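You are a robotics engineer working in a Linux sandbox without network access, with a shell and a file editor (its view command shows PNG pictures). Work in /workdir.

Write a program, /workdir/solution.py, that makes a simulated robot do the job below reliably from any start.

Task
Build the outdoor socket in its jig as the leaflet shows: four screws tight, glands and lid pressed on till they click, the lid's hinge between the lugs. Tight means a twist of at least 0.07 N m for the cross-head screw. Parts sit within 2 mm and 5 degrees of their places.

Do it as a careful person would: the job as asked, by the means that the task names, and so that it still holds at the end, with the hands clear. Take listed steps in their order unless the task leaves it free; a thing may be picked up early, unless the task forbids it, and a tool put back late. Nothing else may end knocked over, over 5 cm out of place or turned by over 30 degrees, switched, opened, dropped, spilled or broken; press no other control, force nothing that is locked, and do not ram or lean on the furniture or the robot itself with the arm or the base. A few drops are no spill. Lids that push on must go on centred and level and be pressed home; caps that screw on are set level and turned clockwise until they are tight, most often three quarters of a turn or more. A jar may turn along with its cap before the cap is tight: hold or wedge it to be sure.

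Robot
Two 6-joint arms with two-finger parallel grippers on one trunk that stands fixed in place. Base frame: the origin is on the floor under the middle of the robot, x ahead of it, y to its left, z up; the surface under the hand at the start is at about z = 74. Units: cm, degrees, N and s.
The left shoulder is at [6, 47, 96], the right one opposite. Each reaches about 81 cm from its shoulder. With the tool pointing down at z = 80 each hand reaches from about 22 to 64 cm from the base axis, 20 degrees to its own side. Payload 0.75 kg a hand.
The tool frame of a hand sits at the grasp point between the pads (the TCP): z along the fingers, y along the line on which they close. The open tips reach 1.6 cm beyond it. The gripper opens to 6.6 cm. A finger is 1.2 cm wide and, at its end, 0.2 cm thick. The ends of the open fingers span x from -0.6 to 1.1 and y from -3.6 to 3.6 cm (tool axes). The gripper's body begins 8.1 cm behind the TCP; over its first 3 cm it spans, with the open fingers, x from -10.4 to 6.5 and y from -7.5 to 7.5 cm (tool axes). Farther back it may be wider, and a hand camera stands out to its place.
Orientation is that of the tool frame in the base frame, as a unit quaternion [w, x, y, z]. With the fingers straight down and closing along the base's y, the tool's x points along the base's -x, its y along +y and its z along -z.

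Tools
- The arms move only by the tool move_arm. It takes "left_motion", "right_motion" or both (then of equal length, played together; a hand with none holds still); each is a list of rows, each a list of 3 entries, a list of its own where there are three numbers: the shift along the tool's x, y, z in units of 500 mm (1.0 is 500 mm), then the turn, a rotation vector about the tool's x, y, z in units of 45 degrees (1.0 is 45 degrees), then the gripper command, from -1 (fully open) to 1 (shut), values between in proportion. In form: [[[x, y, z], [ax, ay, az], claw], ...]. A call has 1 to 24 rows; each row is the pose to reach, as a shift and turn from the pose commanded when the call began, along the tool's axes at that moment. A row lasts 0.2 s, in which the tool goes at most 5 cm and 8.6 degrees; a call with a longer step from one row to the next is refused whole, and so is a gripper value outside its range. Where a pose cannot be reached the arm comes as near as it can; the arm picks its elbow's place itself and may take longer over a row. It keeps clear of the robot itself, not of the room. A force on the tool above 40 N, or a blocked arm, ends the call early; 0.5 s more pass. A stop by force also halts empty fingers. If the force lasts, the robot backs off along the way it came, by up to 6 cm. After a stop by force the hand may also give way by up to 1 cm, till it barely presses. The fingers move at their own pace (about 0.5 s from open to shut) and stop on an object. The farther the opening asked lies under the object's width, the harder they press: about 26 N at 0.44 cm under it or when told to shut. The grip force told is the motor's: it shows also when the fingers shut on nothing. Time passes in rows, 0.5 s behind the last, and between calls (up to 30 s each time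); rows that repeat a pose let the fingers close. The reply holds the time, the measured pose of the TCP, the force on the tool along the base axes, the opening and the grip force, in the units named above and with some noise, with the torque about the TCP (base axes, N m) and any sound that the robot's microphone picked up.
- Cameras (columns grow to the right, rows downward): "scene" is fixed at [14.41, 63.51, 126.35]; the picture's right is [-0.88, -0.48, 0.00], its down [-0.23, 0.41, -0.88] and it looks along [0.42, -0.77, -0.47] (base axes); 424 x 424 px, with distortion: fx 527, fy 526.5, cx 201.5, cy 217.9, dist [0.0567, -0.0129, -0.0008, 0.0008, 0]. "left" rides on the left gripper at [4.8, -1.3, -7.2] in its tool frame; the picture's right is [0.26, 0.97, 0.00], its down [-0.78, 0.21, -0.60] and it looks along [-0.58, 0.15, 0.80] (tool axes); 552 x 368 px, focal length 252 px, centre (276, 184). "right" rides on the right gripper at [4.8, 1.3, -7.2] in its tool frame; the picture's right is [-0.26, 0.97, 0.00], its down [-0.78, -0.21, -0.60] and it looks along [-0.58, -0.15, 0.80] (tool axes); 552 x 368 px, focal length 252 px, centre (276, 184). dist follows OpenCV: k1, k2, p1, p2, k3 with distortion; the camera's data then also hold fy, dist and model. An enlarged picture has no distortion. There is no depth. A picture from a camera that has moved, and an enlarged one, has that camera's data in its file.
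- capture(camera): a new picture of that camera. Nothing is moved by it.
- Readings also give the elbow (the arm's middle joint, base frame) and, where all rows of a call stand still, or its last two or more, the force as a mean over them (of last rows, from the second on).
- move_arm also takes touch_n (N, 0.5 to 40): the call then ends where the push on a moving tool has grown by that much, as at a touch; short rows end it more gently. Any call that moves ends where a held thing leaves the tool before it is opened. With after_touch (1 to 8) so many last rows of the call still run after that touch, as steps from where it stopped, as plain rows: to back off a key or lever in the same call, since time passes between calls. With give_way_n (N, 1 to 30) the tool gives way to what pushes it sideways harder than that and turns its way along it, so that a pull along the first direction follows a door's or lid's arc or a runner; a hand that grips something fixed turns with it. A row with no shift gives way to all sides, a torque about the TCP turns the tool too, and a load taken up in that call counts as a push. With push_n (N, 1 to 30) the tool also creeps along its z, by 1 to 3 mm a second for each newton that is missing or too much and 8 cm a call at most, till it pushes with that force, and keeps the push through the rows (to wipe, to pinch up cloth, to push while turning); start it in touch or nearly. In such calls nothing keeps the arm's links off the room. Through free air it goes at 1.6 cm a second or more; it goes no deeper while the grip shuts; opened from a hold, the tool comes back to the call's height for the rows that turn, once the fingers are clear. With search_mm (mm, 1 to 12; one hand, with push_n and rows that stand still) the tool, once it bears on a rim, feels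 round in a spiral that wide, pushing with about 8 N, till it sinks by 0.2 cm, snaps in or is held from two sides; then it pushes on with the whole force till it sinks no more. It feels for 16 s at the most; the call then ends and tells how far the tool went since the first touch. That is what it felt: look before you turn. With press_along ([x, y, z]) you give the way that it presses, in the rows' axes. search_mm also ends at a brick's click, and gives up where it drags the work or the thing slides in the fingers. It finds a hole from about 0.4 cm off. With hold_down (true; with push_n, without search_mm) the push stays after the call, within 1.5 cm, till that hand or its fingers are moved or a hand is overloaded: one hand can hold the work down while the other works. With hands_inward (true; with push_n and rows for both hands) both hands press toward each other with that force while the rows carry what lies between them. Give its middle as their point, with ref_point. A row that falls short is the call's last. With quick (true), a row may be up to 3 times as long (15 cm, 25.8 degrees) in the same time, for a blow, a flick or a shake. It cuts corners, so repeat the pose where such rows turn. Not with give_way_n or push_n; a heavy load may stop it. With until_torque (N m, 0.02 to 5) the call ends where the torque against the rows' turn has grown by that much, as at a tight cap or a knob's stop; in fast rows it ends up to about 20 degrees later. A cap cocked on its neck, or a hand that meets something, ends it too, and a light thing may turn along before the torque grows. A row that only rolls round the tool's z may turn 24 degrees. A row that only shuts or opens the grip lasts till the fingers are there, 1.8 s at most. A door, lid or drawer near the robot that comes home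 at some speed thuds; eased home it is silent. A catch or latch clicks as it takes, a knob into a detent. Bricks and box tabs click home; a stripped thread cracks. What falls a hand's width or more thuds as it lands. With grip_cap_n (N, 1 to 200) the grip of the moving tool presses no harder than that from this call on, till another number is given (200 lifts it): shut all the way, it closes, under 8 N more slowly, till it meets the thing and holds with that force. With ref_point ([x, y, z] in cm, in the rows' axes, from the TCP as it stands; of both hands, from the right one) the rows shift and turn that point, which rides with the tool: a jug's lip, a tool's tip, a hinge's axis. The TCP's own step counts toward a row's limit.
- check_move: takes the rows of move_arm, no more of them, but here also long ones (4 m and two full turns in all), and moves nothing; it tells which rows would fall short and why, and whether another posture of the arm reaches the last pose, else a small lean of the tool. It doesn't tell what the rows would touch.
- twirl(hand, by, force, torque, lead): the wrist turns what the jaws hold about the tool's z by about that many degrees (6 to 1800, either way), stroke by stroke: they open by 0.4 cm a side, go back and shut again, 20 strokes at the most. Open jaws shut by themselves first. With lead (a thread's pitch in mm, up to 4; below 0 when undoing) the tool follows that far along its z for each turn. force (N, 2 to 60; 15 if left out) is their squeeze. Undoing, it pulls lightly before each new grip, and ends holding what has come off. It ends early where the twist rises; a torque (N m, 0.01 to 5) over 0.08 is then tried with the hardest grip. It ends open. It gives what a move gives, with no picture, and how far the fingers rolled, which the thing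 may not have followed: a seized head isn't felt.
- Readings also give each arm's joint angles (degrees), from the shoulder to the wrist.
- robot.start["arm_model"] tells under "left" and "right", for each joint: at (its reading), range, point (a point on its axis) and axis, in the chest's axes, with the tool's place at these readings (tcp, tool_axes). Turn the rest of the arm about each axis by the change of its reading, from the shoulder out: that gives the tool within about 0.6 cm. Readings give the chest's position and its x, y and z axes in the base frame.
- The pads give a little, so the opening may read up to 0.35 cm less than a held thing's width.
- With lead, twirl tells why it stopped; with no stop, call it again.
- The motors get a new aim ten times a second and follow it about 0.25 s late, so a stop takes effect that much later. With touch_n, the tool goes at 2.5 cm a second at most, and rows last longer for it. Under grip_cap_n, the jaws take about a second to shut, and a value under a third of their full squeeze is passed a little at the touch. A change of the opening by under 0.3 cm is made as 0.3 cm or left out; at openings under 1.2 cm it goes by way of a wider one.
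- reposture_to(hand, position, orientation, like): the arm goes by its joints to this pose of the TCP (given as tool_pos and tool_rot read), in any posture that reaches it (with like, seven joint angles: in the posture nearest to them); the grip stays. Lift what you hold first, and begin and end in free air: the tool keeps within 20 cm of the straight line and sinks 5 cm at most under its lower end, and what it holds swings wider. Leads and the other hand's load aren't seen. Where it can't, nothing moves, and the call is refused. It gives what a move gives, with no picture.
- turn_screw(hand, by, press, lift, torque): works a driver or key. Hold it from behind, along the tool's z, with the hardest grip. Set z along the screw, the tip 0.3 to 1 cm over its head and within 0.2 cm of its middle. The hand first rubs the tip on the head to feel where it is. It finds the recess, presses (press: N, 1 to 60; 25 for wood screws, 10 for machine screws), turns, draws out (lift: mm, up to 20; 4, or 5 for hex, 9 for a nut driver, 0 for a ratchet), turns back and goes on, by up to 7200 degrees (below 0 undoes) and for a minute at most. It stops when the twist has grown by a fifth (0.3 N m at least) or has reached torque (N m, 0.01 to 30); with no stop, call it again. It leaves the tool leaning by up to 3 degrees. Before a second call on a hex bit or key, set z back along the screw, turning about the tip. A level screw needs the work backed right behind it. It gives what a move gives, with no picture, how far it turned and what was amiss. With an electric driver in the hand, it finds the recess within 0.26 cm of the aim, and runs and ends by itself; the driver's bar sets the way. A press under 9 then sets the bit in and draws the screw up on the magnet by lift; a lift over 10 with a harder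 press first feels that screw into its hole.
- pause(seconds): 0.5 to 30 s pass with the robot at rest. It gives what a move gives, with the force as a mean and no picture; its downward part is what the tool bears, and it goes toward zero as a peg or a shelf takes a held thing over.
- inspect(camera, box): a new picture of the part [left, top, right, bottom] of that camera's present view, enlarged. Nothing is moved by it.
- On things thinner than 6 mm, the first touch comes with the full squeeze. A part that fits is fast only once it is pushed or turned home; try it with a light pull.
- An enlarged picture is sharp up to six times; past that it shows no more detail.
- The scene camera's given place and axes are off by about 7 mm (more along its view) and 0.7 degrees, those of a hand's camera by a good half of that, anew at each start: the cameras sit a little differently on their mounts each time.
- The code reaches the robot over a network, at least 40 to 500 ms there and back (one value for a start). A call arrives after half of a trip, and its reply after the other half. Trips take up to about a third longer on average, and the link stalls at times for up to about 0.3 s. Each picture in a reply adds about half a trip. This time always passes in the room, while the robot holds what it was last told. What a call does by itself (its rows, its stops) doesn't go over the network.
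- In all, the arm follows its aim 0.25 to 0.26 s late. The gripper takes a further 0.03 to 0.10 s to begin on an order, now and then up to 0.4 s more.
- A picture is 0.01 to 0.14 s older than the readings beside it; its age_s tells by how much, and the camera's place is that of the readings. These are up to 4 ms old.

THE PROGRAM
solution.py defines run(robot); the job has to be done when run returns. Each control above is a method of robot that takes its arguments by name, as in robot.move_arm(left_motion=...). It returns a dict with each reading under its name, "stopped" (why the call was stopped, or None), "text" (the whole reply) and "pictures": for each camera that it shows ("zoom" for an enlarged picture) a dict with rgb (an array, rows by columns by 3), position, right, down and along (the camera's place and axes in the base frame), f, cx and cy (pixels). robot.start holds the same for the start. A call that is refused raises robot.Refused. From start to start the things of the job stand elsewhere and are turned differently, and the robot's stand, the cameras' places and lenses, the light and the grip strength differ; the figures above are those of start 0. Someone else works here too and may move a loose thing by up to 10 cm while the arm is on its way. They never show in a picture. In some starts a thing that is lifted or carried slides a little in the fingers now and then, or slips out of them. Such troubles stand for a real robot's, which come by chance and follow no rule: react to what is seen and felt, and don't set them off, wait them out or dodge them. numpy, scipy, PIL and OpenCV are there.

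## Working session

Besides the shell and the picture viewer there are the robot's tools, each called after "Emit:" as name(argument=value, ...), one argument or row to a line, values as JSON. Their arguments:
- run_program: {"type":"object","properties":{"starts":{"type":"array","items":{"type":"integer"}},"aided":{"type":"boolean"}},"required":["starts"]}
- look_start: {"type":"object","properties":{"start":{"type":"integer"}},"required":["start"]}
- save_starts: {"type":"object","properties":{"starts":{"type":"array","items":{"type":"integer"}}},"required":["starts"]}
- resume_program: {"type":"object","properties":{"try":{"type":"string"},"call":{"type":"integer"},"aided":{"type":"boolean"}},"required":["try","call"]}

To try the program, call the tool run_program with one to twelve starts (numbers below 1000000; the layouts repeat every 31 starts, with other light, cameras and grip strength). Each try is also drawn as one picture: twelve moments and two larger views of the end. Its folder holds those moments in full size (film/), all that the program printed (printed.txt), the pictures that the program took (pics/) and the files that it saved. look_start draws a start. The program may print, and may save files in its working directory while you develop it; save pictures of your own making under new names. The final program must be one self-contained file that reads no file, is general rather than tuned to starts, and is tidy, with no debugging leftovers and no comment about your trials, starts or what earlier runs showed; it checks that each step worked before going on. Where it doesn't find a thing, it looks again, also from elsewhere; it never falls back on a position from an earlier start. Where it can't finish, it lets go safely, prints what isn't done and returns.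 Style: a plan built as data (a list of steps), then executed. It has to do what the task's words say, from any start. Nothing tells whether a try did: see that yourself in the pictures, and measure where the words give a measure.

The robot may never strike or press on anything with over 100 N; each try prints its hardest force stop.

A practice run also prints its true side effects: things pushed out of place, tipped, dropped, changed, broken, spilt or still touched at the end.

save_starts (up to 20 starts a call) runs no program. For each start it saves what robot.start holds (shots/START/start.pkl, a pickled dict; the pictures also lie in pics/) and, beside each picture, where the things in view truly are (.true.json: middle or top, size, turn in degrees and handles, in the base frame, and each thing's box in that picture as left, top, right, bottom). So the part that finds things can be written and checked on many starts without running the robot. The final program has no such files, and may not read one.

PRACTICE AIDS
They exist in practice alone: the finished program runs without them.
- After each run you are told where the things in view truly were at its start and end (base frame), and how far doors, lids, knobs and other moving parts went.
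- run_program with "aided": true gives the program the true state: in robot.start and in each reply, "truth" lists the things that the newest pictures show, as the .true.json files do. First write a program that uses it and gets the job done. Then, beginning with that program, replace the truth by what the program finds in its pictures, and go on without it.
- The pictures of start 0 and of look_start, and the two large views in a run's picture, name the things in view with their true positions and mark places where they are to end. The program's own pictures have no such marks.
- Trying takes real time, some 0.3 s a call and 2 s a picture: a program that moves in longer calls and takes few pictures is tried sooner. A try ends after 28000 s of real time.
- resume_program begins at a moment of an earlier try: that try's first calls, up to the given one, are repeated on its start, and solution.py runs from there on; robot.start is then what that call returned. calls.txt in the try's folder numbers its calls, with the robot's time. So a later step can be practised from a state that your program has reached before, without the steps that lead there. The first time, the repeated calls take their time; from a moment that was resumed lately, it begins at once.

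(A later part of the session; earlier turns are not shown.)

```bash
cd /workdir; cat src/60_cell.py src/40_parts.py
```

```text
# ---------------------------------------------------------------- the bench

LEANS = (0, 8, 15, 22, 29, 36, 44, 52)


class Thing:
    """Something on the bench.  `height` is that of its origin where it is first found.

    It looks the same again after a turn by `period`; 0 stands for any turn.
    `tumbles` are the turns into the poses in which it may lie after a fall.
    """

    def __init__(self, name, shape, height, colour=None, period=360, tumbles=()):
        self.name, self.shape, self.height = name, shape, height
        self.colour, self.period = colour, period
        self.radius = norm(shape.points - shape.centre, axis=1).max()
        self.T = self.last_seen = None
        self.fixed = self.fallen = False
        self.pad, self.focus = 0.0, shape.points
        self.hold([])
        self.skin = np.vstack([np.linspace(s.a, s.b, 9).reshape(-1, 3) for s in shape.solids])
        self.spots = self.skin[np.unique((self.skin / min(1.5, self.radius / 2)).round(), axis=0, return_index=True)[1]]
        self.rests = [pose(-np.r_[R[:2] @ shape.centre, (shape.points @ R[2]).min()], R) for R in map(rot, tumbles)]

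    @property
    def middle(self):
        return apply(self.T, self.shape.centre)

    @property
    def up(self):
        """The vertical in the thing's own axes."""
        return self.T[2, :3]

    @property
    def tumbled(self):
        return self.up[2] < 0.9

    @property
    def heights(self):
        return apply(self.T, self.shape.points)[:, 2]

    def spun(self, T, angles):
        """The pose T turned about the vertical through the thing's middle."""
        return [T @ pose(self.shape.centre, rot(T[2, :3] * a)) @ pose(-self.shape.centre) for a in angles]

    def facings(self, T, step):
        """The pose T turned about the vertical in all the ways that look different."""
        return self.spun(T, np.arange(0, (self.period or 1) if abs(T[2, 2]) > 0.9 else 360, step))

    def hold(self, pairs):
        """Notes the things that come with this one, each with its place; it is known by their looks too."""
        self.holds = pairs
        self.look = Shape(self.shape.solids + [s.moved(place) for t, place in pairs for s in t.shape.solids],
                          self.shape.marks + [m.moved(place) for t, place in pairs for m in t.shape.marks])

    def put(self, T):
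        """Notes where the thing lies, and with it all that comes with it."""
        self.T = T
        for thing, place in self.holds:
            thing.T = None if T is None else T @ place

    def lose(self, fallen=False):
        self.last_seen, self.fixed = np.r_[self.middle[:2], TABLE + 1], False
        self.fallen |= fallen and bool(self.rests)
        self.put(None)


class Grip:
    """A way to hold a part: the fingers' ends meet it at height z, `ahead` and `aside` of its axis.

    The fingers come with `opening`.  At the seat they let go with `loose`, from `drop` above it.
    In a `rough` grip the part may turn till it is `least` wide.
    """

    def __init__(self, width, opening, z, heading, lean, flipped, ahead, aside, cost):
        R = pointing(heading, lean) @ rot(Z * 180 * flipped)
        self.T = pose(rot(Z * heading) @ (ahead, aside, z) - R @ TIP, R)
        self.width, self.opening, self.lean, self.flipped = width, opening, lean, flipped
        self.loose, self.drop, self.drop_cost = opening, 0.0, 0.0
        self.least, self.rough = max(width - 0.5, width / 2), False
        self.cost = cost + lean / 60 + 0.12 * ahead


def grips(width, opening, z, headings, leans, aheads=(0,), asides=(0,), plain=0.0, cost=0.0):
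    """All of these grips.  `plain` is the further cost of a hand whose camera is on the robot's side."""
    return [Grip(width, opening, z, heading, lean, flipped, ahead, aside, cost + (not flipped) * plain)
            for heading in headings for lean in leans for flipped in (True, False) for ahead in aheads
            for aside in asides if ahead <= lean / 9]


def past(solids, ways):
    """The grips whose fingers keep off these solids of the part while they shut."""
    shape = Shape(solids)
    return [g for g in ways if all(shape.distance(apply(g.T, hand_cloud(opening, 1)[:, :3])).min() > 0.3
                                   for opening in (g.width, (g.width + g.opening) / 2, g.opening))]


class Part(Thing):
    """A part of the socket.  `seat` is its place in the jig; it comes there along its axis from `lift` away.

    `waist` is the height on its axis about which it may be pinched from any side.
    """

    def __init__(self, name, shape, height, colour, period, tumbles, seat, lift, ways, waist, squeeze=200, gap=0.15):
        super().__init__(name, shape, height, colour, period, tumbles)
        self.seat, self.lift, self.grips, self.waist, self.squeeze, self.gap = seat, lift, ways, waist, squeeze, gap
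        self.round = shape in (GLAND, SCREW)
        self.chance = np.random.default_rng(0)

    def alike(self, T):
        """The poses that are as good as T."""
        return [T @ turned(Z * a) for a in np.arange(0, 360, 7.5 if self.round else self.period)]

    def ease(self, play, drops=(0.0,), gap=0.12, cost=0.0):
        """Has the fingers open by no more than `play` at the seat, and stop where they are still `gap` off the box."""
        for grip in self.grips:
            grip.loose = grip.width + play
            cloud = apply(grip.T, np.vstack([hand_cloud(w, 1)[:, :3] for w in (grip.width, grip.loose)]))
            grip.drop = next((d for d in drops if BOX.distance(apply(self.seat, cloud + Z * d)).min() > gap), drops[-1])
            grip.drop_cost = cost * (grip.drop ** 2 - drops[0] ** 2)

    def pinches(self):
        """Grips on whatever stands out most as the part lies now.  They only serve to move it."""
        if self.waist is None:
            return []
        axis = min(self.T[:3, :3].T, key=lambda a: abs(a[2]))
        frame = inv(self.T) @ flat(*apply(self.T, Z * self.waist), math.degrees(math.atan2(axis[1], axis[0])))
        points, found = apply(inv(frame), self.skin), []
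        for lean, flipped in itertools.product(LEANS[::2] + LEANS[-1:], (True, False)):
            z, ahead, sides = max(points[:, 2].min() + 0.1 + lean / 130, -0.15), min(lean / 80, 0.4), []
            for heading in range(0, 360, 15):
                x, y, depth = apply(inv(Grip(0, 0, z, heading, lean, flipped, ahead, 0, 0).T), points).T
                back = TIP[2] - depth
                caught = (back > -0.08) & (x > -0.25 - 0.36 * back) & (x < 1.0 + 0.205 * back)
                sides.append([(y * s * (-1) ** flipped - 0.1 * np.maximum(back, 0))[caught].max() for s in (1, -1)])
            widths = np.sum(sides, 1)
            for k in np.nonzero(widths < OPEN - 0.22)[0]:
                grip = Grip(widths[k], min(widths[k] + 1.2, OPEN), z, 15 * k, lean, flipped, ahead, (sides[k][0] - sides[k][1]) / 2, 1)
                grip.T = frame @ grip.T
                grip.rough = bool(k % 6 or widths[k] > min(widths[k - 1], widths[k + 1]) + 0.05)
                if grip.rough or self.round:
                    grip.least = max(widths.min() - 1.5, 0.3)
                    grip.cost += grip.rough + 0.7 * (widths[k] - widths.min())
                grip.cost += 4 * max(widths[k] - 6, 0) + self.chance.uniform(0, 0.5)    # so that another one gets its turn if this one fails
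                found.append(grip)
        return found


@functools.lru_cache(maxsize=32)
def hand_cloud(opening, sign):
    """Balls (x, y, z, radius) that cover the gripper, in the tool's frame."""
    balls = []
    for back in np.r_[0:4.6:0.3, 5, 5.8, 7]:
        xs = np.linspace(max(-0.11 - 0.36 * back, -2.8), 0.86 + 0.205 * back + 0.8 * (back > 4.6), 3)
        ys = np.linspace(min(0.1 * back, 0.6), min(0.23 + 0.432 * back, 2.7), 2 + (back > 1.5))
        balls += [(x, s * (opening / 2 + y), 1.6 - back, 0) for x in xs for s in (-1, 1) for y in ys]
    balls += [(x, y, z, 0.8) for x in (-1.6, 2.4) for y in np.linspace(-7, 7, 11) for z in (-7.4, -8.8)]
    balls += [(x, y, z, 1.0) for x, z in ((-6, -8.9), (-7.9, -8.9), (-9.7, -8.9), (-10.6, -10.6), (-10, -12.8), (-7, -12.8))
              for y in (-2, 0, 2)]
    balls += [(-1, 0, z, 4.2) for z in (-11.5, -14.5, -17.5, -20)] + [(5, 1.3 * sign, -7.7, 2.0)]
    return np.array(balls)


class Bench:
    """The two arms among the things, and how they get about without touching any."""

    def __init__(self, robot):
        self.robot = robot
        self.left, self.right = self.arms = Arm(robot, 'left'), Arm(robot, 'right')
        sides, around = (0, 90, 180, 270), range(0, 360, 10)
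        faces = [0 * X, 90 * X, 90 * Y, 180 * X]
        self.jig = Thing('jig', JIG, PLATE, 'dark', 90)
        self.stand = Thing('stand', STAND, TABLE + 1.3, 'brown')
        self.driver = Thing('electric driver', DRIVER, TABLE + 0.6, 'blue')
        self.driver.pad, self.driver.focus = 0.4, DRIVER.points[DRIVER.points[:, 2] < 12]
        self.block = Thing('tool block', BLOCK, TABLE + 7)
        self.bore = Thing('hole in the tool block', BORE, TABLE + 7, period=0)
        self.hole = Thing('screw hole', SCREW_HOLE, PLATE + FLANGE, period=0)
        self.rest = Thing('gasket rest', REST, TABLE + 1.3)
        self.rest.pad = 0.15
        self.box = Part('box', BOX, TABLE, 'white', 180, faces, np.eye(4), 7.2,
                        grips(6.0, OPEN, 3.9, sides, LEANS, (0, 0.8), plain=0.6) +
                        grips(6.0, OPEN, 4.3, sides, (29, 33, 36, 40), (0.8, 1.2), plain=0.6, cost=0.5), 3.8, gap=0.1)
        self.strip = Part('terminal strip', STRIP, TABLE, 'white', 180, faces, pose(Z * 0.3), 6.5,
                          grips(1.5, 2.8, 1.17, (0, 180), LEANS + (12, 18, 25), (0, 0.7, 1.0, 1.3), plain=0.3) +
                          grips(3.4, 4.6, 0.6, (90, 270), LEANS), 0.9, gap=0.0)
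        nut = [g for z, cost in ((0.6, 0), (0.72, 0.6), (0.84, 1.6))
               for g in grips(2.28, 3.0, z, (0,), (30, 37, 44, 51, 58, 64), (0.13,), cost=cost)]
        self.glands = [Part(side + ' gland', GLAND, TABLE + 1.3, 'white', 60, faces[:2] + faces[3:],
                            pose((0, 3 * s, GLAND_HEIGHT), rot(X * -90 * s)), 2.2, nut, 0.6, gap=0.05)
                       for side, s in (('right', -1), ('left', 1))]
        self.gasket = Part('gasket', GASKET, TABLE + 1.3, 'dark', 90, faces[:1], pose(Z * BOX_HEIGHT), 2.5,
                           grips(0.42, 1.5, -0.15, sides, LEANS, asides=(-2.8, 2.8), plain=0.3), None, 10)
        self.insert = Part('insert', INSERT, TABLE + 2.9, 'blue', 360, [0 * X, 71 * X, -71 * X, 71 * Y, -71 * Y, 180 * X],
                           pose(Z * (BOX_HEIGHT + 0.2)), 4.8,
                           past(INSERT.solids[3:], grips(4.62, 5.8, 0.75, around, LEANS, plain=0.3)), 1.0)
        self.lid = Part('lid', LID, TABLE, 'blue', 360, faces[::3], pose(Z * FLANGE), 3.0,
                        past(LID.solids[1:], grips(5.3, OPEN, 0.35, around, LEANS, plain=0.3)), 0.55, gap=0.0)
        head = [g for z, cost in ((-0.4, 0), (-0.3, 0.8)) for g in grips(0.9, 1.6, z, (0,), LEANS[1:], cost=cost) if not g.flipped]
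        self.screws = [Part('screw %d' % (k + 1), SCREW, TABLE + 2.2, 'white', 0, [82.4 * X, 180 * X],
                            pose((HOLE * sx, HOLE * sy, FLANGE + 0.8)), 2.6, head, -0.3, 12, gap=0.02)
                       for k, (sx, sy) in enumerate([(1, 1), (1, -1), (-1, 1), (-1, -1)])]
        self.strip.ease(0.45, np.arange(0.65, 4, 0.05), 0.1, cost=2)
        self.gasket.ease(1.0, np.arange(0.2, 1, 0.05), cost=8)
        self.glands[0].ease(0.35)
        self.screws[0].ease(0.4, (0.4,))
        self.stand.hold([(t, pose(p)) for t, p in zip(self.glands + self.screws, GLAND_PLACES + SCREW_PLACES)])
        self.driver.hold([(self.block, pose(Z * BORE_DEPTH))])
        self.bore.holds = [(self.block, np.eye(4))]
        self.gasket.hold([(self.rest, np.eye(4))])
        self.things = [self.jig, self.stand, self.driver, self.box, self.insert, self.lid, self.gasket, self.strip,
                       *self.glands, *self.screws, self.block, self.rest]

    def other(self, arm):
        return self.left if arm is self.right else self.right

    def placed(self, *but):
        """The things that are known to lie somewhere."""
        return [t for t in self.things if t.T is not None and t not in but and all(t is not arm.held for arm in self.arms)]

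    @staticmethod
    def balls(arm, q, opening, carried=True):
        T, (_, _, elbow, wrist, _, _), _ = arm.true_links(q)
        cloud = hand_cloud(round(opening, 1), arm.sign)
        parts = [np.c_[apply(T, cloud[:, :3]), cloud[:, 3]], np.c_[np.linspace(wrist, elbow, 7)[1:], np.full(6, 4.5)]]
        if carried and arm.held:
            parts.append(np.c_[apply(T @ arm.grip, arm.held.spots), np.full(len(arm.held.spots), 0.3)])
        return np.vstack(parts)

    @staticmethod
    def room(balls, obstacles, tips=True):
        """The least gap between the balls and the table, the back of the bench, the trunk or an obstacle."""
        P, r = balls[:, :3], balls[:, 3]
        low = P[:, 2] - TABLE - r + (not tips) * (r == 0) * 5
        back, trunk = BACK + 0.3 * (P[:, 2] - TABLE) - P[:, 0] - r, (P[:, ::2] - TRUNK).max(1) - r
        gap = min(low.min(), back.min(), trunk.min(), 5.0)
        for thing in obstacles:
            near = norm(P - thing.middle, axis=1) < thing.radius + thing.pad + r + max(gap, 0)
            if near.any():
                gap = min(gap, (thing.shape.distance(apply(inv(thing.T), P[near])) - r[near]).min() - thing.pad)
        return gap

    def crowding(self, arm, path, margin, limit):
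        """By how much the arm comes nearer to anything than `margin` (less at both ends); counted up to `limit`."""
        obstacles = self.placed()
        other = self.other(arm)
        theirs = cKDTree(self.balls(other, other.q, other.width)[:, :3])

        def gap(q):
            balls = self.balls(arm, q, arm.width)
            return min(self.room(balls, obstacles), (theirs.query(balls[::4, :3])[0] - balls[::4, 3]).min() - 6)

        ends = [(q, gap(q)) for q in (path[0], path[-1])]
        worst = 0.0
        for q in path[1:-1:3] + path[2:-1:3] + path[3:-1:3]:
            worst = max(worst, min([margin] + [g - 0.25 + 0.08 * np.abs(q - end).max() for end, g in ends]) - gap(q))
            if worst > limit:
                break
        return worst

    @staticmethod
    def leg(start, end):
        """Joint angles from one posture to another.  The forearm does not roll while the wrist is nearly straight."""
        count = int(np.abs((end - start) * (1, 1, 0.7, 0.4, 0.4, 0.3)).max() / 1.6) + 1
        path = np.linspace(start, end, count + 1)[1:]
        share = np.cumsum(np.clip(np.abs(path[:, 4]) - 12, 0.01, 12))
        path[:, 3::2] = start[3::2] + np.outer(share / share[-1], (end - start)[3::2])
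        return list(path)

    def paths(self, arm, goal, margin):
        """Paths of joint angles to a posture: those with room to spare, and after them the least narrow ones."""
        narrow, limit = [], 0.5
        for route in self.routes(arm, goal):
            if any(q is None for q in route):
                continue
            path = [arm.q]
            for q in route:
                path += self.leg(path[-1], q)
            lack = self.crowding(arm, path, margin, limit)
            if lack == 0:
                yield path
            elif lack < limit:
                narrow, limit = [path] + narrow, lack
        yield from narrow

    def exits(self, arm, q):
        """Postures a short straight way off this one, first those that have most room on the way."""
        T, obstacles, found = arm.tool(q), self.placed(), []
        for way in [-T[:3, 2], *unit(np.array([w for w in itertools.product((0, -1, 1), (0, -1, 1), (1, 0)) if any(w)]))]:
            stops = [arm.solve(pose(way * d) @ T, q) for d in (0.6, 1.2, 2.5, 4)]
            if all(p is not None and np.abs(p - q).max() < 45 for p in stops):
                gaps = [min(self.room(self.balls(arm, p, arm.width), obstacles), 2.5) for p in stops]
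                found.append((np.dot(gaps, (4, 2, 1, 1)) + 0.3 * way[2], stops[-1]))
        return [p for _, p in sorted(found, key=lambda f: -f[0])] or [q]

    def routes(self, arm, goal):
        """Ways to a posture, the plainest first: each is a list of postures to pass."""
        def raised(q, reach):
            T = arm.tool(q)
            inward = unit((arm.shoulder - T[:3, 3]) * (1, 1, 0))
            return arm.solve(pose((Z * draw.uniform(0, 1) + inward * draw.uniform(0, 0.7)) * reach) @ T, q)

        yield [goal]
        ends, draw = [self.exits(arm, q) for q in (arm.q, goal)], np.random.default_rng(0)
        yield [ends[0][0], ends[1][0], goal]
        for k in range(400):
            first, last = (exits[min(draw.geometric(0.5), len(exits)) - 1] for exits in ends)
            middle = [raised(q, min(4 + k / 3, 22)) for q in (first, last)]
            if k > 50 and k % 2:
                via = (first + last) / 2 + draw.normal(size=6) * (15, 15, 15, 35, 25, 35) - (0, 18, 0, 0, 0, 0)
                middle.insert(1, np.clip(via, JOINT_LOW + 5, JOINT_HIGH - 5))
            yield [first, *middle, last, goal]

    def travel(self, arm, T, *onward, margin=2.0):
        """Takes the hand through free air to a posture, or to a pose from which it can go `onward` to others."""
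        way = [T] if np.ndim(T) == 1 else arm.through([T, *onward])
        if way is None:
            raise Trouble('the %s arm does not reach where it should' % arm.side)
        goal = way[0]
        other = self.other(arm)
        if norm(other.T[:3, 3] - arm.tool(goal)[:3, 3]) < 32 and not other.held:
            self.park(other)
        for path in itertools.islice(self.paths(arm, goal, margin), 12):
            if arm.allowed(path[1:]):
                stopped = arm.follow(path[1:2] + path[2:-3:2] + path[max(len(path) - 3, 2):], rest=2)
                if stopped:
                    raise Trouble('the %s arm was stopped on its way: %s' % (arm.side, stopped))
                return
        raise Trouble('there is no free way for the %s arm' % arm.side)

    def park(self, arm):
        T = pose((28, -30 * arm.sign, 106), pointing(20 * arm.sign, 5))
        if norm(arm.off(T)) > 4:
            self.travel(arm, T)

# ---------------------------------------------------------------- the things

HOLE = 2.29          # the screw holes lie this far off both axes
BOX_HEIGHT = 5.0
POCKET = 0.76        # height of the rim of the pocket in the box
FLANGE = 5.6         # height of the insert's flange over the plate
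GLAND_HEIGHT = 1.92  # of the gland holes' middle in the box
BORE_DEPTH = 6.4     # how deep the driver's bit stands in the tool block
PLATE = 75.4         # height of the jig's plate
GLAND_PLACES = [(2.05, y, 0) for y in (-3.5, 3.72)]                  # on the stand
SCREW_PLACES = [(-2.19, y, 0.9) for y in (5.5, 1.9, -1.7, -5.3)]


def make_jig():
    inner, outer, leg, top = 3.075, 3.83, 1.905, 5.61
    solids = [Solid(bevelled(6.16, 6.16, TABLE - PLATE - 0.1, 0, 0.15), 'slate', 1)]
    section = [(inner, 0), (outer, 0), (outer, top), (inner + 0.24, top), (inner, top - 0.52)]
    for sx, sy in CORNERS:
        bolt = lathe([(0.465, 0), (0.38, 0.09), (0.14, 0.15)], 16, (sx * 5.14, sy * 5.14))
        wall = np.array([(a, b, z) for a, z in section for b in (leg, a)])
        solids += [Solid(bolt, 'bright', 1), Solid(wall * (sx, sy, 1), 'steel'),
                   Solid(wall[:, [1, 0, 2]] * (sx, sy, 1), 'steel')]
    return Shape(solids)


def make_box():
    inner, outline = 2.705, rounded(3, 3, 0.55)
    solids, marks, mouth = [Solid(prism(outline, 0, 0.3), 'white', 1)], [], []
    wall = np.vstack([outline[outline[:, 0] >= np.abs(outline[:, 1]) - 1e-6], [(inner, inner), (inner, -inner)]])
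    arc = ring(0.44, 16, (HOLE, HOLE))[12:7:-1]
    boss = np.vstack([[(inner, HOLE - 0.44)], arc, [(HOLE - 0.44, inner)]])
    for k in range(4):
        F = turned(Z * 90 * k)
        solids.append(Solid(apply(F, prism(wall, 0, BOX_HEIGHT)), 'white', 1))
        solids.append(Solid(apply(F, prism(np.vstack([boss, [(inner, inner)]]), 0, BOX_HEIGHT)), 'white', 0))
        marks.append(Mark(ring(0.2, 16, (HOLE, HOLE)), BOX_HEIGHT, 'hole', F))
        mouth.append(boss @ F[:2, :2].T)
    solids.append(Solid(prism(rounded(2.0, 1.11), 0, POCKET), 'white', 0))
    marks += [Mark(np.vstack(mouth), BOX_HEIGHT, 'hole')] + [Mark(rounded(*r), POCKET, 'plain') for r in ((2.0, 1.11), (1.74, 0.82))]
    for side in (-1, 1):
        F = pose(Z * GLAND_HEIGHT, rot(X * 90 * side))
        marks += [Mark(ring(0.97, 24), 3, 'plain', F), Mark(ring(0.97, 24), -inner, 'plain', F)]
    return Shape(solids, marks)


def make_strip():
    marks = [Mark(ring(0.244, 16, (1.1 * i, 0.4 * j)), 1.43, 'brass') for i in (-1, 0, 1) for j in (-1, 1)]
    marks += [Mark(ring(0.22, 16, (1.1 * i, 0)), 0.81, 'brass', pose(Z * 0.6, rot(X * 90 * j)))
              for i in (-1, 0, 1) for j in (-1, 1)]
    return Shape([Solid(bevelled(1.7, 0.8, 0, 1.4, 0.12), 'white', 1)], marks)


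def make_gasket():
    holes = [ring(2.6, 48)] + [ring(0.287, 16, (HOLE * sx, HOLE * sy)) for sx, sy in CORNERS]
    return Shape([Solid(prism(rounded(3, 3, 0.59), 0, 0.2), 'black', 1)],
                 [Mark(h, 0.2, 'black', depth=0.2, inside=False) for h in holes])


def make_insert():
    """Its origin lies on the underside of the flange."""
    solids = [Solid(prism(rounded(3, 3, 0.6), 0, 0.4), 'blue'), Solid(lathe([(2.31, 0.4), (2.31, 1.11)], 48), 'blue'),
              Solid(lathe([(2.0, -2.9), (2.0, 0)], 12), 'black', 0)]
    solids += [Solid(bevelled(0.4, 0.16, 0.3, 1.5, 0.1, (2.8, 1.2 * s)), 'blue', 1) for s in (-1, 1)]
    return Shape(solids, [Mark(ring(0.24, 16, (HOLE * sx, HOLE * sy)), 0.4, 'blue', inside=False) for sx, sy in CORNERS])


def make_lid():
    return Shape([Solid(lathe([(2.65, 0), (2.65, 0.8), (2.605, 0.905), (2.5, 0.95)], 48), 'blue', 1),
                  Solid(bevelled(0.42, 0.91, 0.37, 1.15, 0.12, (2.72, 0)), 'blue', 1),
                  Solid(bevelled(0.6, 0.87, 0.3, 0.74, 0.05, (-2.58, 0)), 'blue', 1),
                  Solid(apply(pose((2.81, 0, 0.75), rot(X * 90)), prism(ring(0.11, 12), -1.43, 1.43)), 'steel', 1)])


def make_gland():
    """Its origin lies on its shoulder; the thread points down."""
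    flange = np.vstack([ring(1.185, 6, phase=a) for a in (-9, 9)])
    return Shape([Solid(lathe([(1.15, 0.37), (1.15, 0.87), (0.99, 1.145), (0.745, 1.345), (0.41, 1.39)]), 'white', 1),
                  Solid(prism(flange, 0, 0.37), 'white', 1), Solid(lathe([(0.96, -0.88), (0.96, 0)], 24), 'white', 1)],
                 [Mark(ring(0.36, 20), 1.39, 'plain'), Mark(ring(0.295, 20), 1.33, 'plain', depth=2.2)])


def make_screw():
    """Its origin lies on top of its head, whose side is a mirror and gives no outline."""
    return Shape([Solid(lathe([(0.46, -0.37), (0.46, -0.12), (0.366, 0)], 24), 'plain', 0),
                  Solid(lathe([(0.2, -1.98), (0.253, -1.93), (0.253, -0.37)], 24), 'bright', 1)],
                 [Mark(ring(0.366), 0, 'bright'), Mark(ring(0.285), 0, 'bright', inside=False)])


def make_driver():
    """Its origin is the tip of its bit."""
    solids = [Solid(bevelled(2.1, 2.06, 11.41, 22, 0.57), 'blue', 1),
              Solid(lathe([(0.7, 8.6), (1.49, 9.68), (1.49, 11.4)], 24), 'black', 1),
              Solid(bevelled(1.57, 0.394, 10.11, 11.0, 0.1, (-1.57, 0)), 'red', 1),
              Solid(lathe([(0.08, 0), (0.29, 0.72), (0.29, 2.1)], 24), 'black', 1),
              Solid(lathe([(0.34, 2.1), (0.34, 8.6)], 24), 'black', 1)]
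    return Shape(solids, [Mark(rounded(1.5, 3.09), 2.1, 'black', pose(Z * 15.9, rot(X * 90 * s))) for s in (-1, 1)])


def make_block():
    """The tool block with the hand driver in it, about the hole for the electric one."""
    handle = lathe([(1.0, 2.9), (1.48, 8.7), (1.5, 11.3), (1.1, 12.6)], 24, (0, -8.15))
    return Shape([Solid(prism(rounded(3.5, 9.5, 0, (0, -4.2)), -7, 0), 'wood', 0), Solid(handle, 'yellow', 1)],
                 [Mark(ring(0.55, 24), 0, 'hole')])


@functools.lru_cache(maxsize=8)
def make_fingers(opening):
    """The fingers in the tool's frame.  Only their straight front part gives an outline."""
    solids = []
    for s in (-1, 1):
        def section(back):
            return [(x, s * (opening / 2 + y), 1.6 - back) for x in (-0.11 - 0.36 * back, 0.86 + 0.205 * back)
                    for y in (0.1 * back, 0.23 + 0.432 * back)]
        root = [(x, s * (opening / 2 + y), z) for x, z in ((-2.7, -4.3), (2.9, -3.7), (2.9, -4.8), (2.1, -6.8), (-2.1, -6.8))
                for y in (0.6, 2.7)]
        solids += [Solid(section(0) + section(3.6), 'black', 1), Solid(section(3.5) + root, 'black', 0)]
    return Shape(solids)


JIG, BOX, STRIP, GASKET, INSERT, LID = make_jig(), make_box(), make_strip(), make_gasket(), make_insert(), make_lid()
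GLAND, SCREW, DRIVER, BLOCK = make_gland(), make_screw(), make_driver(), make_block()
BORE = Shape([Solid(prism(ring(0.55), -0.1, 0), 'wood', 0)], BLOCK.marks)
SCREW_HOLE = Shape([Solid(prism(ring(0.24), -0.1, 0), 'blue', 0)], [Mark(ring(0.24, 24), 0, 'blue', inside=False)])
STAND = Shape([Solid(prism(rounded(4.5, 8.5), -1.3, 0), 'brown', 1)])
REST = Shape([Solid(prism(rounded(4, 2), -1.3, -1.0), 'wood', 0)] +
             [Solid(prism(rounded(0.4, 1.9, 0, (x, 0)), -1.0, 0), 'wood', 0) for x in (-2.7, 2.7)])
```

```bash
cd /workdir; cat src/70_eyes.py
```

```text
# ---------------------------------------------------------------- looking

# Where a hand goes to look over the bench: side, TCP, heading and lean.
LOOKOUTS = [('right', (33, -12, 105), 0, 0), ('right', (36, -27, 106), 0, 0), ('left', (33, 12, 105), 0, 0),
            ('left', (38, 25, 104), 0, 0), ('right', (42, -8, 103), 10, 8), ('left', (46, 12, 103), -10, 8),
            ('right', (26, -14, 106), 0, -10), ('left', (25, 20, 106), 0, -10), ('left', (34, 4, 102), -30, 10),
            ('right', (34, -4, 102), 35, 10), ('right', (32, -24, 105), -25, 5), ('left', (34, 26, 104), 25, 5)]
STARES = [(23, True), (35, True), (10, True), (0, False), (15, False), (30, False)]    # the hand's lean, and its being flipped
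CONTRASTS = {'white': ('slate', 'brown', 'blue'), 'blue': ('slate', 'brown', 'white', 'steel'), 'dark': ('white',), 'brown': ()}
SURE = 0.62      # share of its outline that a thing must show


def colour_masks(rgb, table):
    """Which pixels are blue, white, dark or brown beside the table's wood."""
    c = np.log(rgb + 8)
    c -= np.median(c[table], 0)
    cool, light, green = c[..., 2] - c[..., 0], c[..., 1], c[..., 2] - c[..., 1]
    blue = (cool > 1.0) & (green > 0.55)
    return {'blue': blue, 'white': (cool > 0.22) & (light > -0.55) & ~blue,
            'dark': (cool > 0) & (light < -0.55) & ~blue,
            'brown': (light < -0.5) & (c[..., 0] - light > 0.03) & (cool < 0.45)}


class Eyes(Bench):
    """Finds the things in the pictures of the hands' cameras."""

    def calibrate(self, arm):
        """Finds how the camera sits on the hand from the fingers' outline, against the brightest that was behind it."""
        data = dict(self.robot.start['pictures'][arm.side])
        for k, (_, position, heading, lean) in enumerate(look for look in LOOKOUTS if look[0] == arm.side):
            self.travel(arm, pose(position, pointing(heading, lean)))
            data['rgb'] = np.maximum(data['rgb'], self.snap(arm).rgb)
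            fit = refine(Picture(data), make_fingers(OPEN), inv(arm.camera), prior=spread(0.6, 1.0, 0.6, 0.6),
                         widths=(14, 10, 7, 4, 2, 1, 0.8), spacing=2)
            print('  calib', arm.side, fit.score, untwist(inv(arm.camera) @ inv(fit.T)))  # DEV
            if fit.score > 0.95 - 0.04 * k and norm(rotvec(fit.T @ arm.camera)) < 2:
                arm.camera = inv(fit.T)
                return
        raise Trouble('the %s fingers do not show clearly' % arm.side)

    def snap(self, arm, points=None, margin=0.5):
        """A new picture, enlarged on these points."""
        box = np.r_[0, 0, arm.lens.size]
        if points is not None:
            C = apply(inv(arm.T @ arm.camera), points)
            u = np.clip(arm.lens.pixels(C), 0, arm.lens.size)
            half = (u.max(0) - u.min(0)) / 2 + margin * arm.lens.f / max(C[:, 2].mean(), 3)
            half = np.clip((half / arm.lens.size).max(), 1 / 12, 0.5) * arm.lens.size
            middle = np.clip((u.max(0) + u.min(0)) / 2, half, arm.lens.size - half)
            box = np.r_[middle - half, middle + half]
        return Picture(self.robot.inspect(camera=arm.side, box=[int(round(v)) for v in box])['pictures']['zoom'])

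    def around(self, arm, thing, T):
        """The shapes that may hide a thing at T or lie behind it, in the camera's frame."""
        view = inv(arm.T @ arm.camera)
        shapes = [(make_fingers(round(arm.width, 2)), inv(arm.camera))]
        sight = apply(view @ T, thing.shape.centre)
        things = [(t, t.T) for t in self.placed(*(t for t, _ in thing.holds))]
        for t, place in things + [(a.held, a.T @ a.grip) for a in self.arms if a.held]:
            centre = apply(view @ place, t.shape.centre)
            spans = np.degrees(t.radius / norm(centre) + thing.radius / norm(sight))
            if t is not thing and angle_between(centre, sight) < 1.2 * spans:
                shapes.append((t.shape, view @ place))
        return shapes

    def match(self, arm, pic, thing, guesses, reach, prior):
        """The pose within `reach` of one of the guesses that suits the picture best, in the camera's frame."""
        view = inv(arm.T @ arm.camera)
        scale = pic.f / max(apply(view @ guesses[0], thing.shape.centre)[2], 3)
        grain = float(np.clip(0.03 * thing.radius * scale, 1, 6))
        fine = max(0.028 * scale, 1.2)
        others = self.around(arm, thing, guesses[0])
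        starts = [(view @ T, view @ T) for T in guesses]
        width = max(0.6 * reach * scale, 2)
        if width > 2.5 * grain or len(guesses) > 3:
            starts = sweep(pic, thing.look, [T for T, _ in starts], reach * scale, others, grain, keep=3)
            width = 2.2 * grain
        widths = np.geomspace(width, max(0.6 * grain, 1), 3)
        fits = [(refine(pic, thing.look, T, others, prior, mean, widths), mean) for T, mean in starts]
        if not fits:
            return Fit(view @ guesses[0])
        best, mean = max(fits, key=lambda f: f[0].score * f[0].count / (f[0].count + 15))
        best = refine(pic, thing.look, best.T, others, prior, mean, (max(0.35 * grain, fine), fine), spacing=3)
        if len(guesses) > 1 and best.score > 0.4:
            quarters = [best.T @ turned(Z * a) for a in range(0, thing.period, 90)]
            best = max([refine(pic, thing.look, T, others, prior, T, (2 * fine, fine), 3) for T in quarters],
                       key=lambda f: f.evidence, default=best)
        whole = pic.pixels(apply(best.T, thing.spots))
        hidden = cast(others, pic.rays(whole))[0] < apply(best.T, thing.shape.centre)[2] - thing.radius
        best.shown = np.mean(pic.holds(whole) & ~hidden)
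        return best

    @staticmethod
    def play(thing, slack, turn):
        """Covariance of a thing's pose, if it may have slid by `slack` and turned by `turn`."""
        sway = 0.1 if thing.fixed else 6 if thing.fallen else 1
        return inv(spread(slack / 2 + 0.01, 0.04 * sway, 0.4 * sway, turn / 2 + 0.05, thing.up))

    def anchor(self, arm, thing, fit):
        """Corrects the arm by what is known of a thing's pose, and a loose thing's pose by the arm."""
        seen, noise = arm.camera @ fit.T, inv(fit.info + 1e-4 * np.eye(6))
        if thing.fixed:
            arm.correct(seen, noise, thing.T, self.play(thing, 0, 0))
        else:
            now = arm.T @ seen
            known = levelled(pose(np.r_[now[:2, 3], thing.T[2, 3]], now), thing.up)
            thing.put(arm.correct(seen, noise, known, self.play(thing, 40, 100)))

    def locate(self, arm, thing, slack=0.0, turn=0.0):
        """Looks at a thing that should lie within `slack` cm and `turn` degrees of where it is thought to."""
        arm.age()
        doubt = arm.doubt(thing.T)
        reach = 3 * blur(doubt) + slack
        pic = self.snap(arm, apply(thing.T, thing.look.points), reach + 0.2)
        dot = not thing.period and abs(thing.up[2]) > 0.9          # it shows neither a turn nor its distance
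        yaws = [0] if dot else np.arange(-(turn // 8), turn // 8 + 1) * 8
        fit = self.match(arm, pic, thing, thing.spun(thing.T, yaws), reach, inv(3 * doubt + self.play(thing, slack, turn)))
        sure = 0.4 if dot else min(0.36 + 0.08 * reach, SURE) if thing.fixed else SURE
        found = fit.score > sure and fit.count > (20 if dot else 40)
        if found and dot:
            eye = arm.T @ arm.camera
            sight = eye[:3, :3] @ fit.T[:3, 3]
            thing.put(pose(eye[:3, 3] + sight * (thing.T - eye)[2, 3] / sight[2], thing.T))
        elif found:
            self.anchor(arm, thing, fit)
        return found

    def regard(self, arm, slack=0.1, turn=1.0):
        """Looks how the part lies in the fingers."""
        thing, T = arm.held, arm.T @ arm.grip
        pic = self.snap(arm, apply(T, thing.focus), 0.7)
        fit = self.match(arm, pic, thing, [T], 2 * slack, spread(slack, slack, turn, turn))
        if fit.score < SURE + 0.05:
            moved = self.match(arm, pic, thing, [T], 0.8, spread(0.4, 0.4, 8, 8))
            if moved.evidence > fit.evidence + 0.08 * fit.count:
                fit = moved
        found = fit.score > SURE and fit.count > 40
        if found:
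            arm.grip = arm.camera @ fit.T
        return found

    def ground(self, places, thing):
        """The height at which a thing would come to lie at each of these places."""
        eye = np.array([45, 0, 1000.0])
        below = [(t.shape, pose(-eye) @ t.T) for t in (self.jig, self.stand, self.block, self.box, self.insert)
                 if t in self.placed(thing)]
        return eye[2] + (TABLE - eye[2]) * np.minimum(cast(below, at_height(places, TABLE) - eye)[0], 1)

    def spots(self, arm, pic, thing):
        """Places on the bench where the picture has a patch of the thing's colour and size."""
        view, cell = inv(arm.T @ arm.camera), 0.5
        grid = np.stack(np.meshgrid(np.arange(20, BACK, cell), np.arange(-44, 44, cell), indexing='ij'), -1)

        def pixels(z):
            return pic.pixels(apply(view, np.dstack([grid, np.broadcast_to(z, grid.shape[:2])])))

        rays = pic.rays(np.mgrid[2:pic.size[1]:4, 2:pic.size[0]:4].reshape(2, -1).T[:, ::-1])
        _, material, owner = cast([(make_fingers(round(arm.width, 2)), inv(arm.camera))] +
                                  [(t.shape, view @ t.T) for t in self.placed(thing) if t.colour], rays)
        hidden = (owner >= 0) & ~np.isin(material, [MATERIAL[m] for m in CONTRASTS[thing.colour] if thing.fallen])
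        hidden = cv2.dilate(hidden.reshape((pic.size[1] + 1) // 4, -1).astype(np.uint8), np.ones((3, 3)))
        hidden = cv2.resize(hidden, tuple(pic.size), interpolation=cv2.INTER_NEAREST) > 0
        u = pixels(TABLE)
        u = u[pic.holds(u)].astype(int)
        u = u[~hidden[u[:, 1], u[:, 0]]]
        if len(u) < 50:
            return []
        mask = colour_masks(pic.smooth, (u[:, 1], u[:, 0]))[thing.colour] & ~hidden
        if thing.fallen:
            body, base = apply(thing.rests[0], thing.shape.points), self.ground(grid.reshape(-1, 2), thing)
        else:
            body, base = thing.shape.solids[0].points, np.full(grid.size // 2, thing.height)
        base = base.reshape(grid.shape[:2])
        u = pixels(base + body[:, 2].mean()).astype(np.float32)
        top = cv2.remap(mask.astype(np.float32), u[..., 0], u[..., 1], cv2.INTER_LINEAR)
        size = np.sqrt(np.prod(np.ptp(body[:, :2], axis=0))) / cell
        top = cv2.morphologyEx(top, cv2.MORPH_CLOSE, np.ones((int(min(size, 10)) | 1,) * 2), borderValue=0)
        patch = cv2.GaussianBlur(top, (0, 0), 0.35 * size) - 0.8 * cv2.GaussianBlur(top, (0, 0), 0.9 * size)
        if thing.fallen:
            patch /= 1 + (norm(grid - thing.last_seen[:2], axis=2) / 25) ** 2
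        found = []
        while len(found) < 5 and patch.max() > (0.05 if thing.fallen else 0.09):
            best = np.unravel_index(patch.argmax(), patch.shape)
            patch[norm(grid - grid[best], axis=2) < max(size * cell, 2)] = 0
            found.append(flat(*grid[best], base[best]))
        return found

    def likely(self, arm, pic, thing):
        """Poses at which a wide picture may show the thing, the best first."""
        fits = [self.match(arm, pic, thing, thing.facings(T, 12), 1 + 0.4 * thing.radius, spread(3, 1.5, 3, 10))
                for T in self.spots(arm, pic, thing)]
        fits = sorted((f for f in fits if f.shown > 0.6 and f.score > 0.4), key=lambda f: -f.score)
        return [arm.T @ arm.camera @ f.T for f in fits[:2]]

    def discover(self, arm, pic, thing):
        """Looks for a thing in a wide picture, and makes sure of it in an enlarged one."""
        for T in self.likely(arm, pic, thing):
            close = self.snap(arm, apply(T, thing.shape.points), 1.2)
            fit = self.match(arm, close, thing, thing.facings(T, 10), 1.0, inv(3 * arm.doubt(T) + inv(spread(3, 3, 1, 10))))
            seen = arm.T @ arm.camera @ fit.T
            upright = angle_between(seen[:3, 2], Z) < 10 and abs(seen[2, 3] - thing.height) < 3.5
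            if fit.score > SURE and fit.shown > 0.6 and upright:
                fit.T = fit.T @ turned(Z * (wrap(yaw_of(seen), thing.period) - yaw_of(seen)))
                thing.T = pose(Z * thing.height)
                if thing is self.jig:
                    self.square_up(arm, fit)
                else:
                    self.anchor(arm, thing, fit)
                return True
        return False

    def recover(self, arm, pic, thing):
        """Looks for a thing that may have fallen on any of its sides, and on top of something."""
        for T in self.spots(arm, pic, thing):
            reach = 1 + 0.3 * thing.radius
            close = self.snap(arm, apply(T, prism(ring(thing.radius, 8), 0, thing.radius)), reach)
            fits = [(self.match(arm, close, thing, thing.facings(T @ rest, 12), reach,
                                spread(2, 1, 1.5, 10, rest[2, :3])), rest) for rest in thing.rests]
            fit, rest = max(fits, key=lambda f: f[0].evidence)
            if fit.score > SURE and fit.shown > 0.6 and fit.count > 40:
                thing.T = seen = arm.T @ arm.camera @ fit.T
                rest = max(thing.alike(rest), key=lambda alike: alike[2, :3] @ seen[2, :3])
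                height = min(TABLE, *self.ground(thing.middle[None, :2], thing), key=lambda z: abs(z + rest[2, 3] - seen[2, 3]))
                thing.T = pose(Z * height) @ rest
                self.anchor(arm, thing, fit)
                return True
        return False

    def viewpoints(self, point, distance):
        """Arms with postures from which their cameras look down on a point from different sides, the steepest first."""
        found, best = [], []
        for arm, (lean, flipped), heading in itertools.product(self.arms, STARES, range(-60, 91, 30)):
            R = pointing(heading * arm.sign, lean) @ rot(Z * 180 * flipped)
            sight = R @ arm.camera[:3, :3] @ unit(np.array([0, -0.25, 1]))
            q = arm.solve(pose(point - distance * sight - R @ arm.camera[:3, 3], R), spare=5)
            if q is not None and not arm.held and self.room(self.balls(arm, q, OPEN), self.placed()) > 2.5:
                found.append((angle_between(sight, -Z) + 0.1 * arm.apart(q, arm.q), sight, arm, q))
        for view in sorted(found, key=lambda f: f[0]):
            if all(angle_between(view[1], other[1]) > 20 for other in best):
                best.append(view)
        return [view[2:] for view in best[:2]]

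    def search(self, things):
        """Looks over the bench from one place after another, first where they were last, till all of these things are found."""
        lost = [t for t in things if t.T is None]
        views = [view for t in lost if t.last_seen is not None for view in self.viewpoints(t.last_seen, 26)]
        views += [(getattr(self, side), pose(position, pointing(heading, lean))) for side, position, heading, lean in LOOKOUTS]
        for arm, place in views:
            if all(t.T is not None for t in things):
                return
            if not arm.held and arm.claw > -1:
                arm.jaws(OPEN)
            self.travel(arm, place)
            arm.age()
            if self.jig.fixed and self.in_view(arm, self.jig, arm.T) > 0.45:
                self.locate(arm, self.jig)
            pic = self.snap(arm)
            for thing in (t for t in things if t.T is None):
                (self.recover if thing.fallen else self.discover)(arm, pic, thing)
        lost = [t.name for t in things if t.T is None]
        if lost:
            raise Trouble('could not find the ' + ', the '.join(lost))

    def square_up(self, arm, fit):
        """Takes the jig, which is bolted square to the bench, as the measure of all places and directions."""
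        seen, self.jig.fixed = arm.camera @ fit.T, True
        found = arm.correct(seen, inv(fit.info), flat(*(arm.T @ seen)[:2, 3], PLATE), self.play(self.jig, 40, 0))
        self.jig.T = flat(*found[:2, 3], PLATE)

    @staticmethod
    def in_view(arm, thing, tool):
        """The share of a thing that the camera sees past the fingers and what they hold, with the tool at that pose."""
        points = apply(inv(tool @ arm.camera) @ thing.T, thing.spots)
        shapes = [(make_fingers(round(arm.width, 2)), inv(arm.camera))]
        shapes += [(arm.held.shape, inv(arm.camera) @ arm.grip)] if arm.held else []
        return np.mean(arm.lens.holds(arm.lens.pixels(points)) & (cast(shapes, points)[2] < 0))
```

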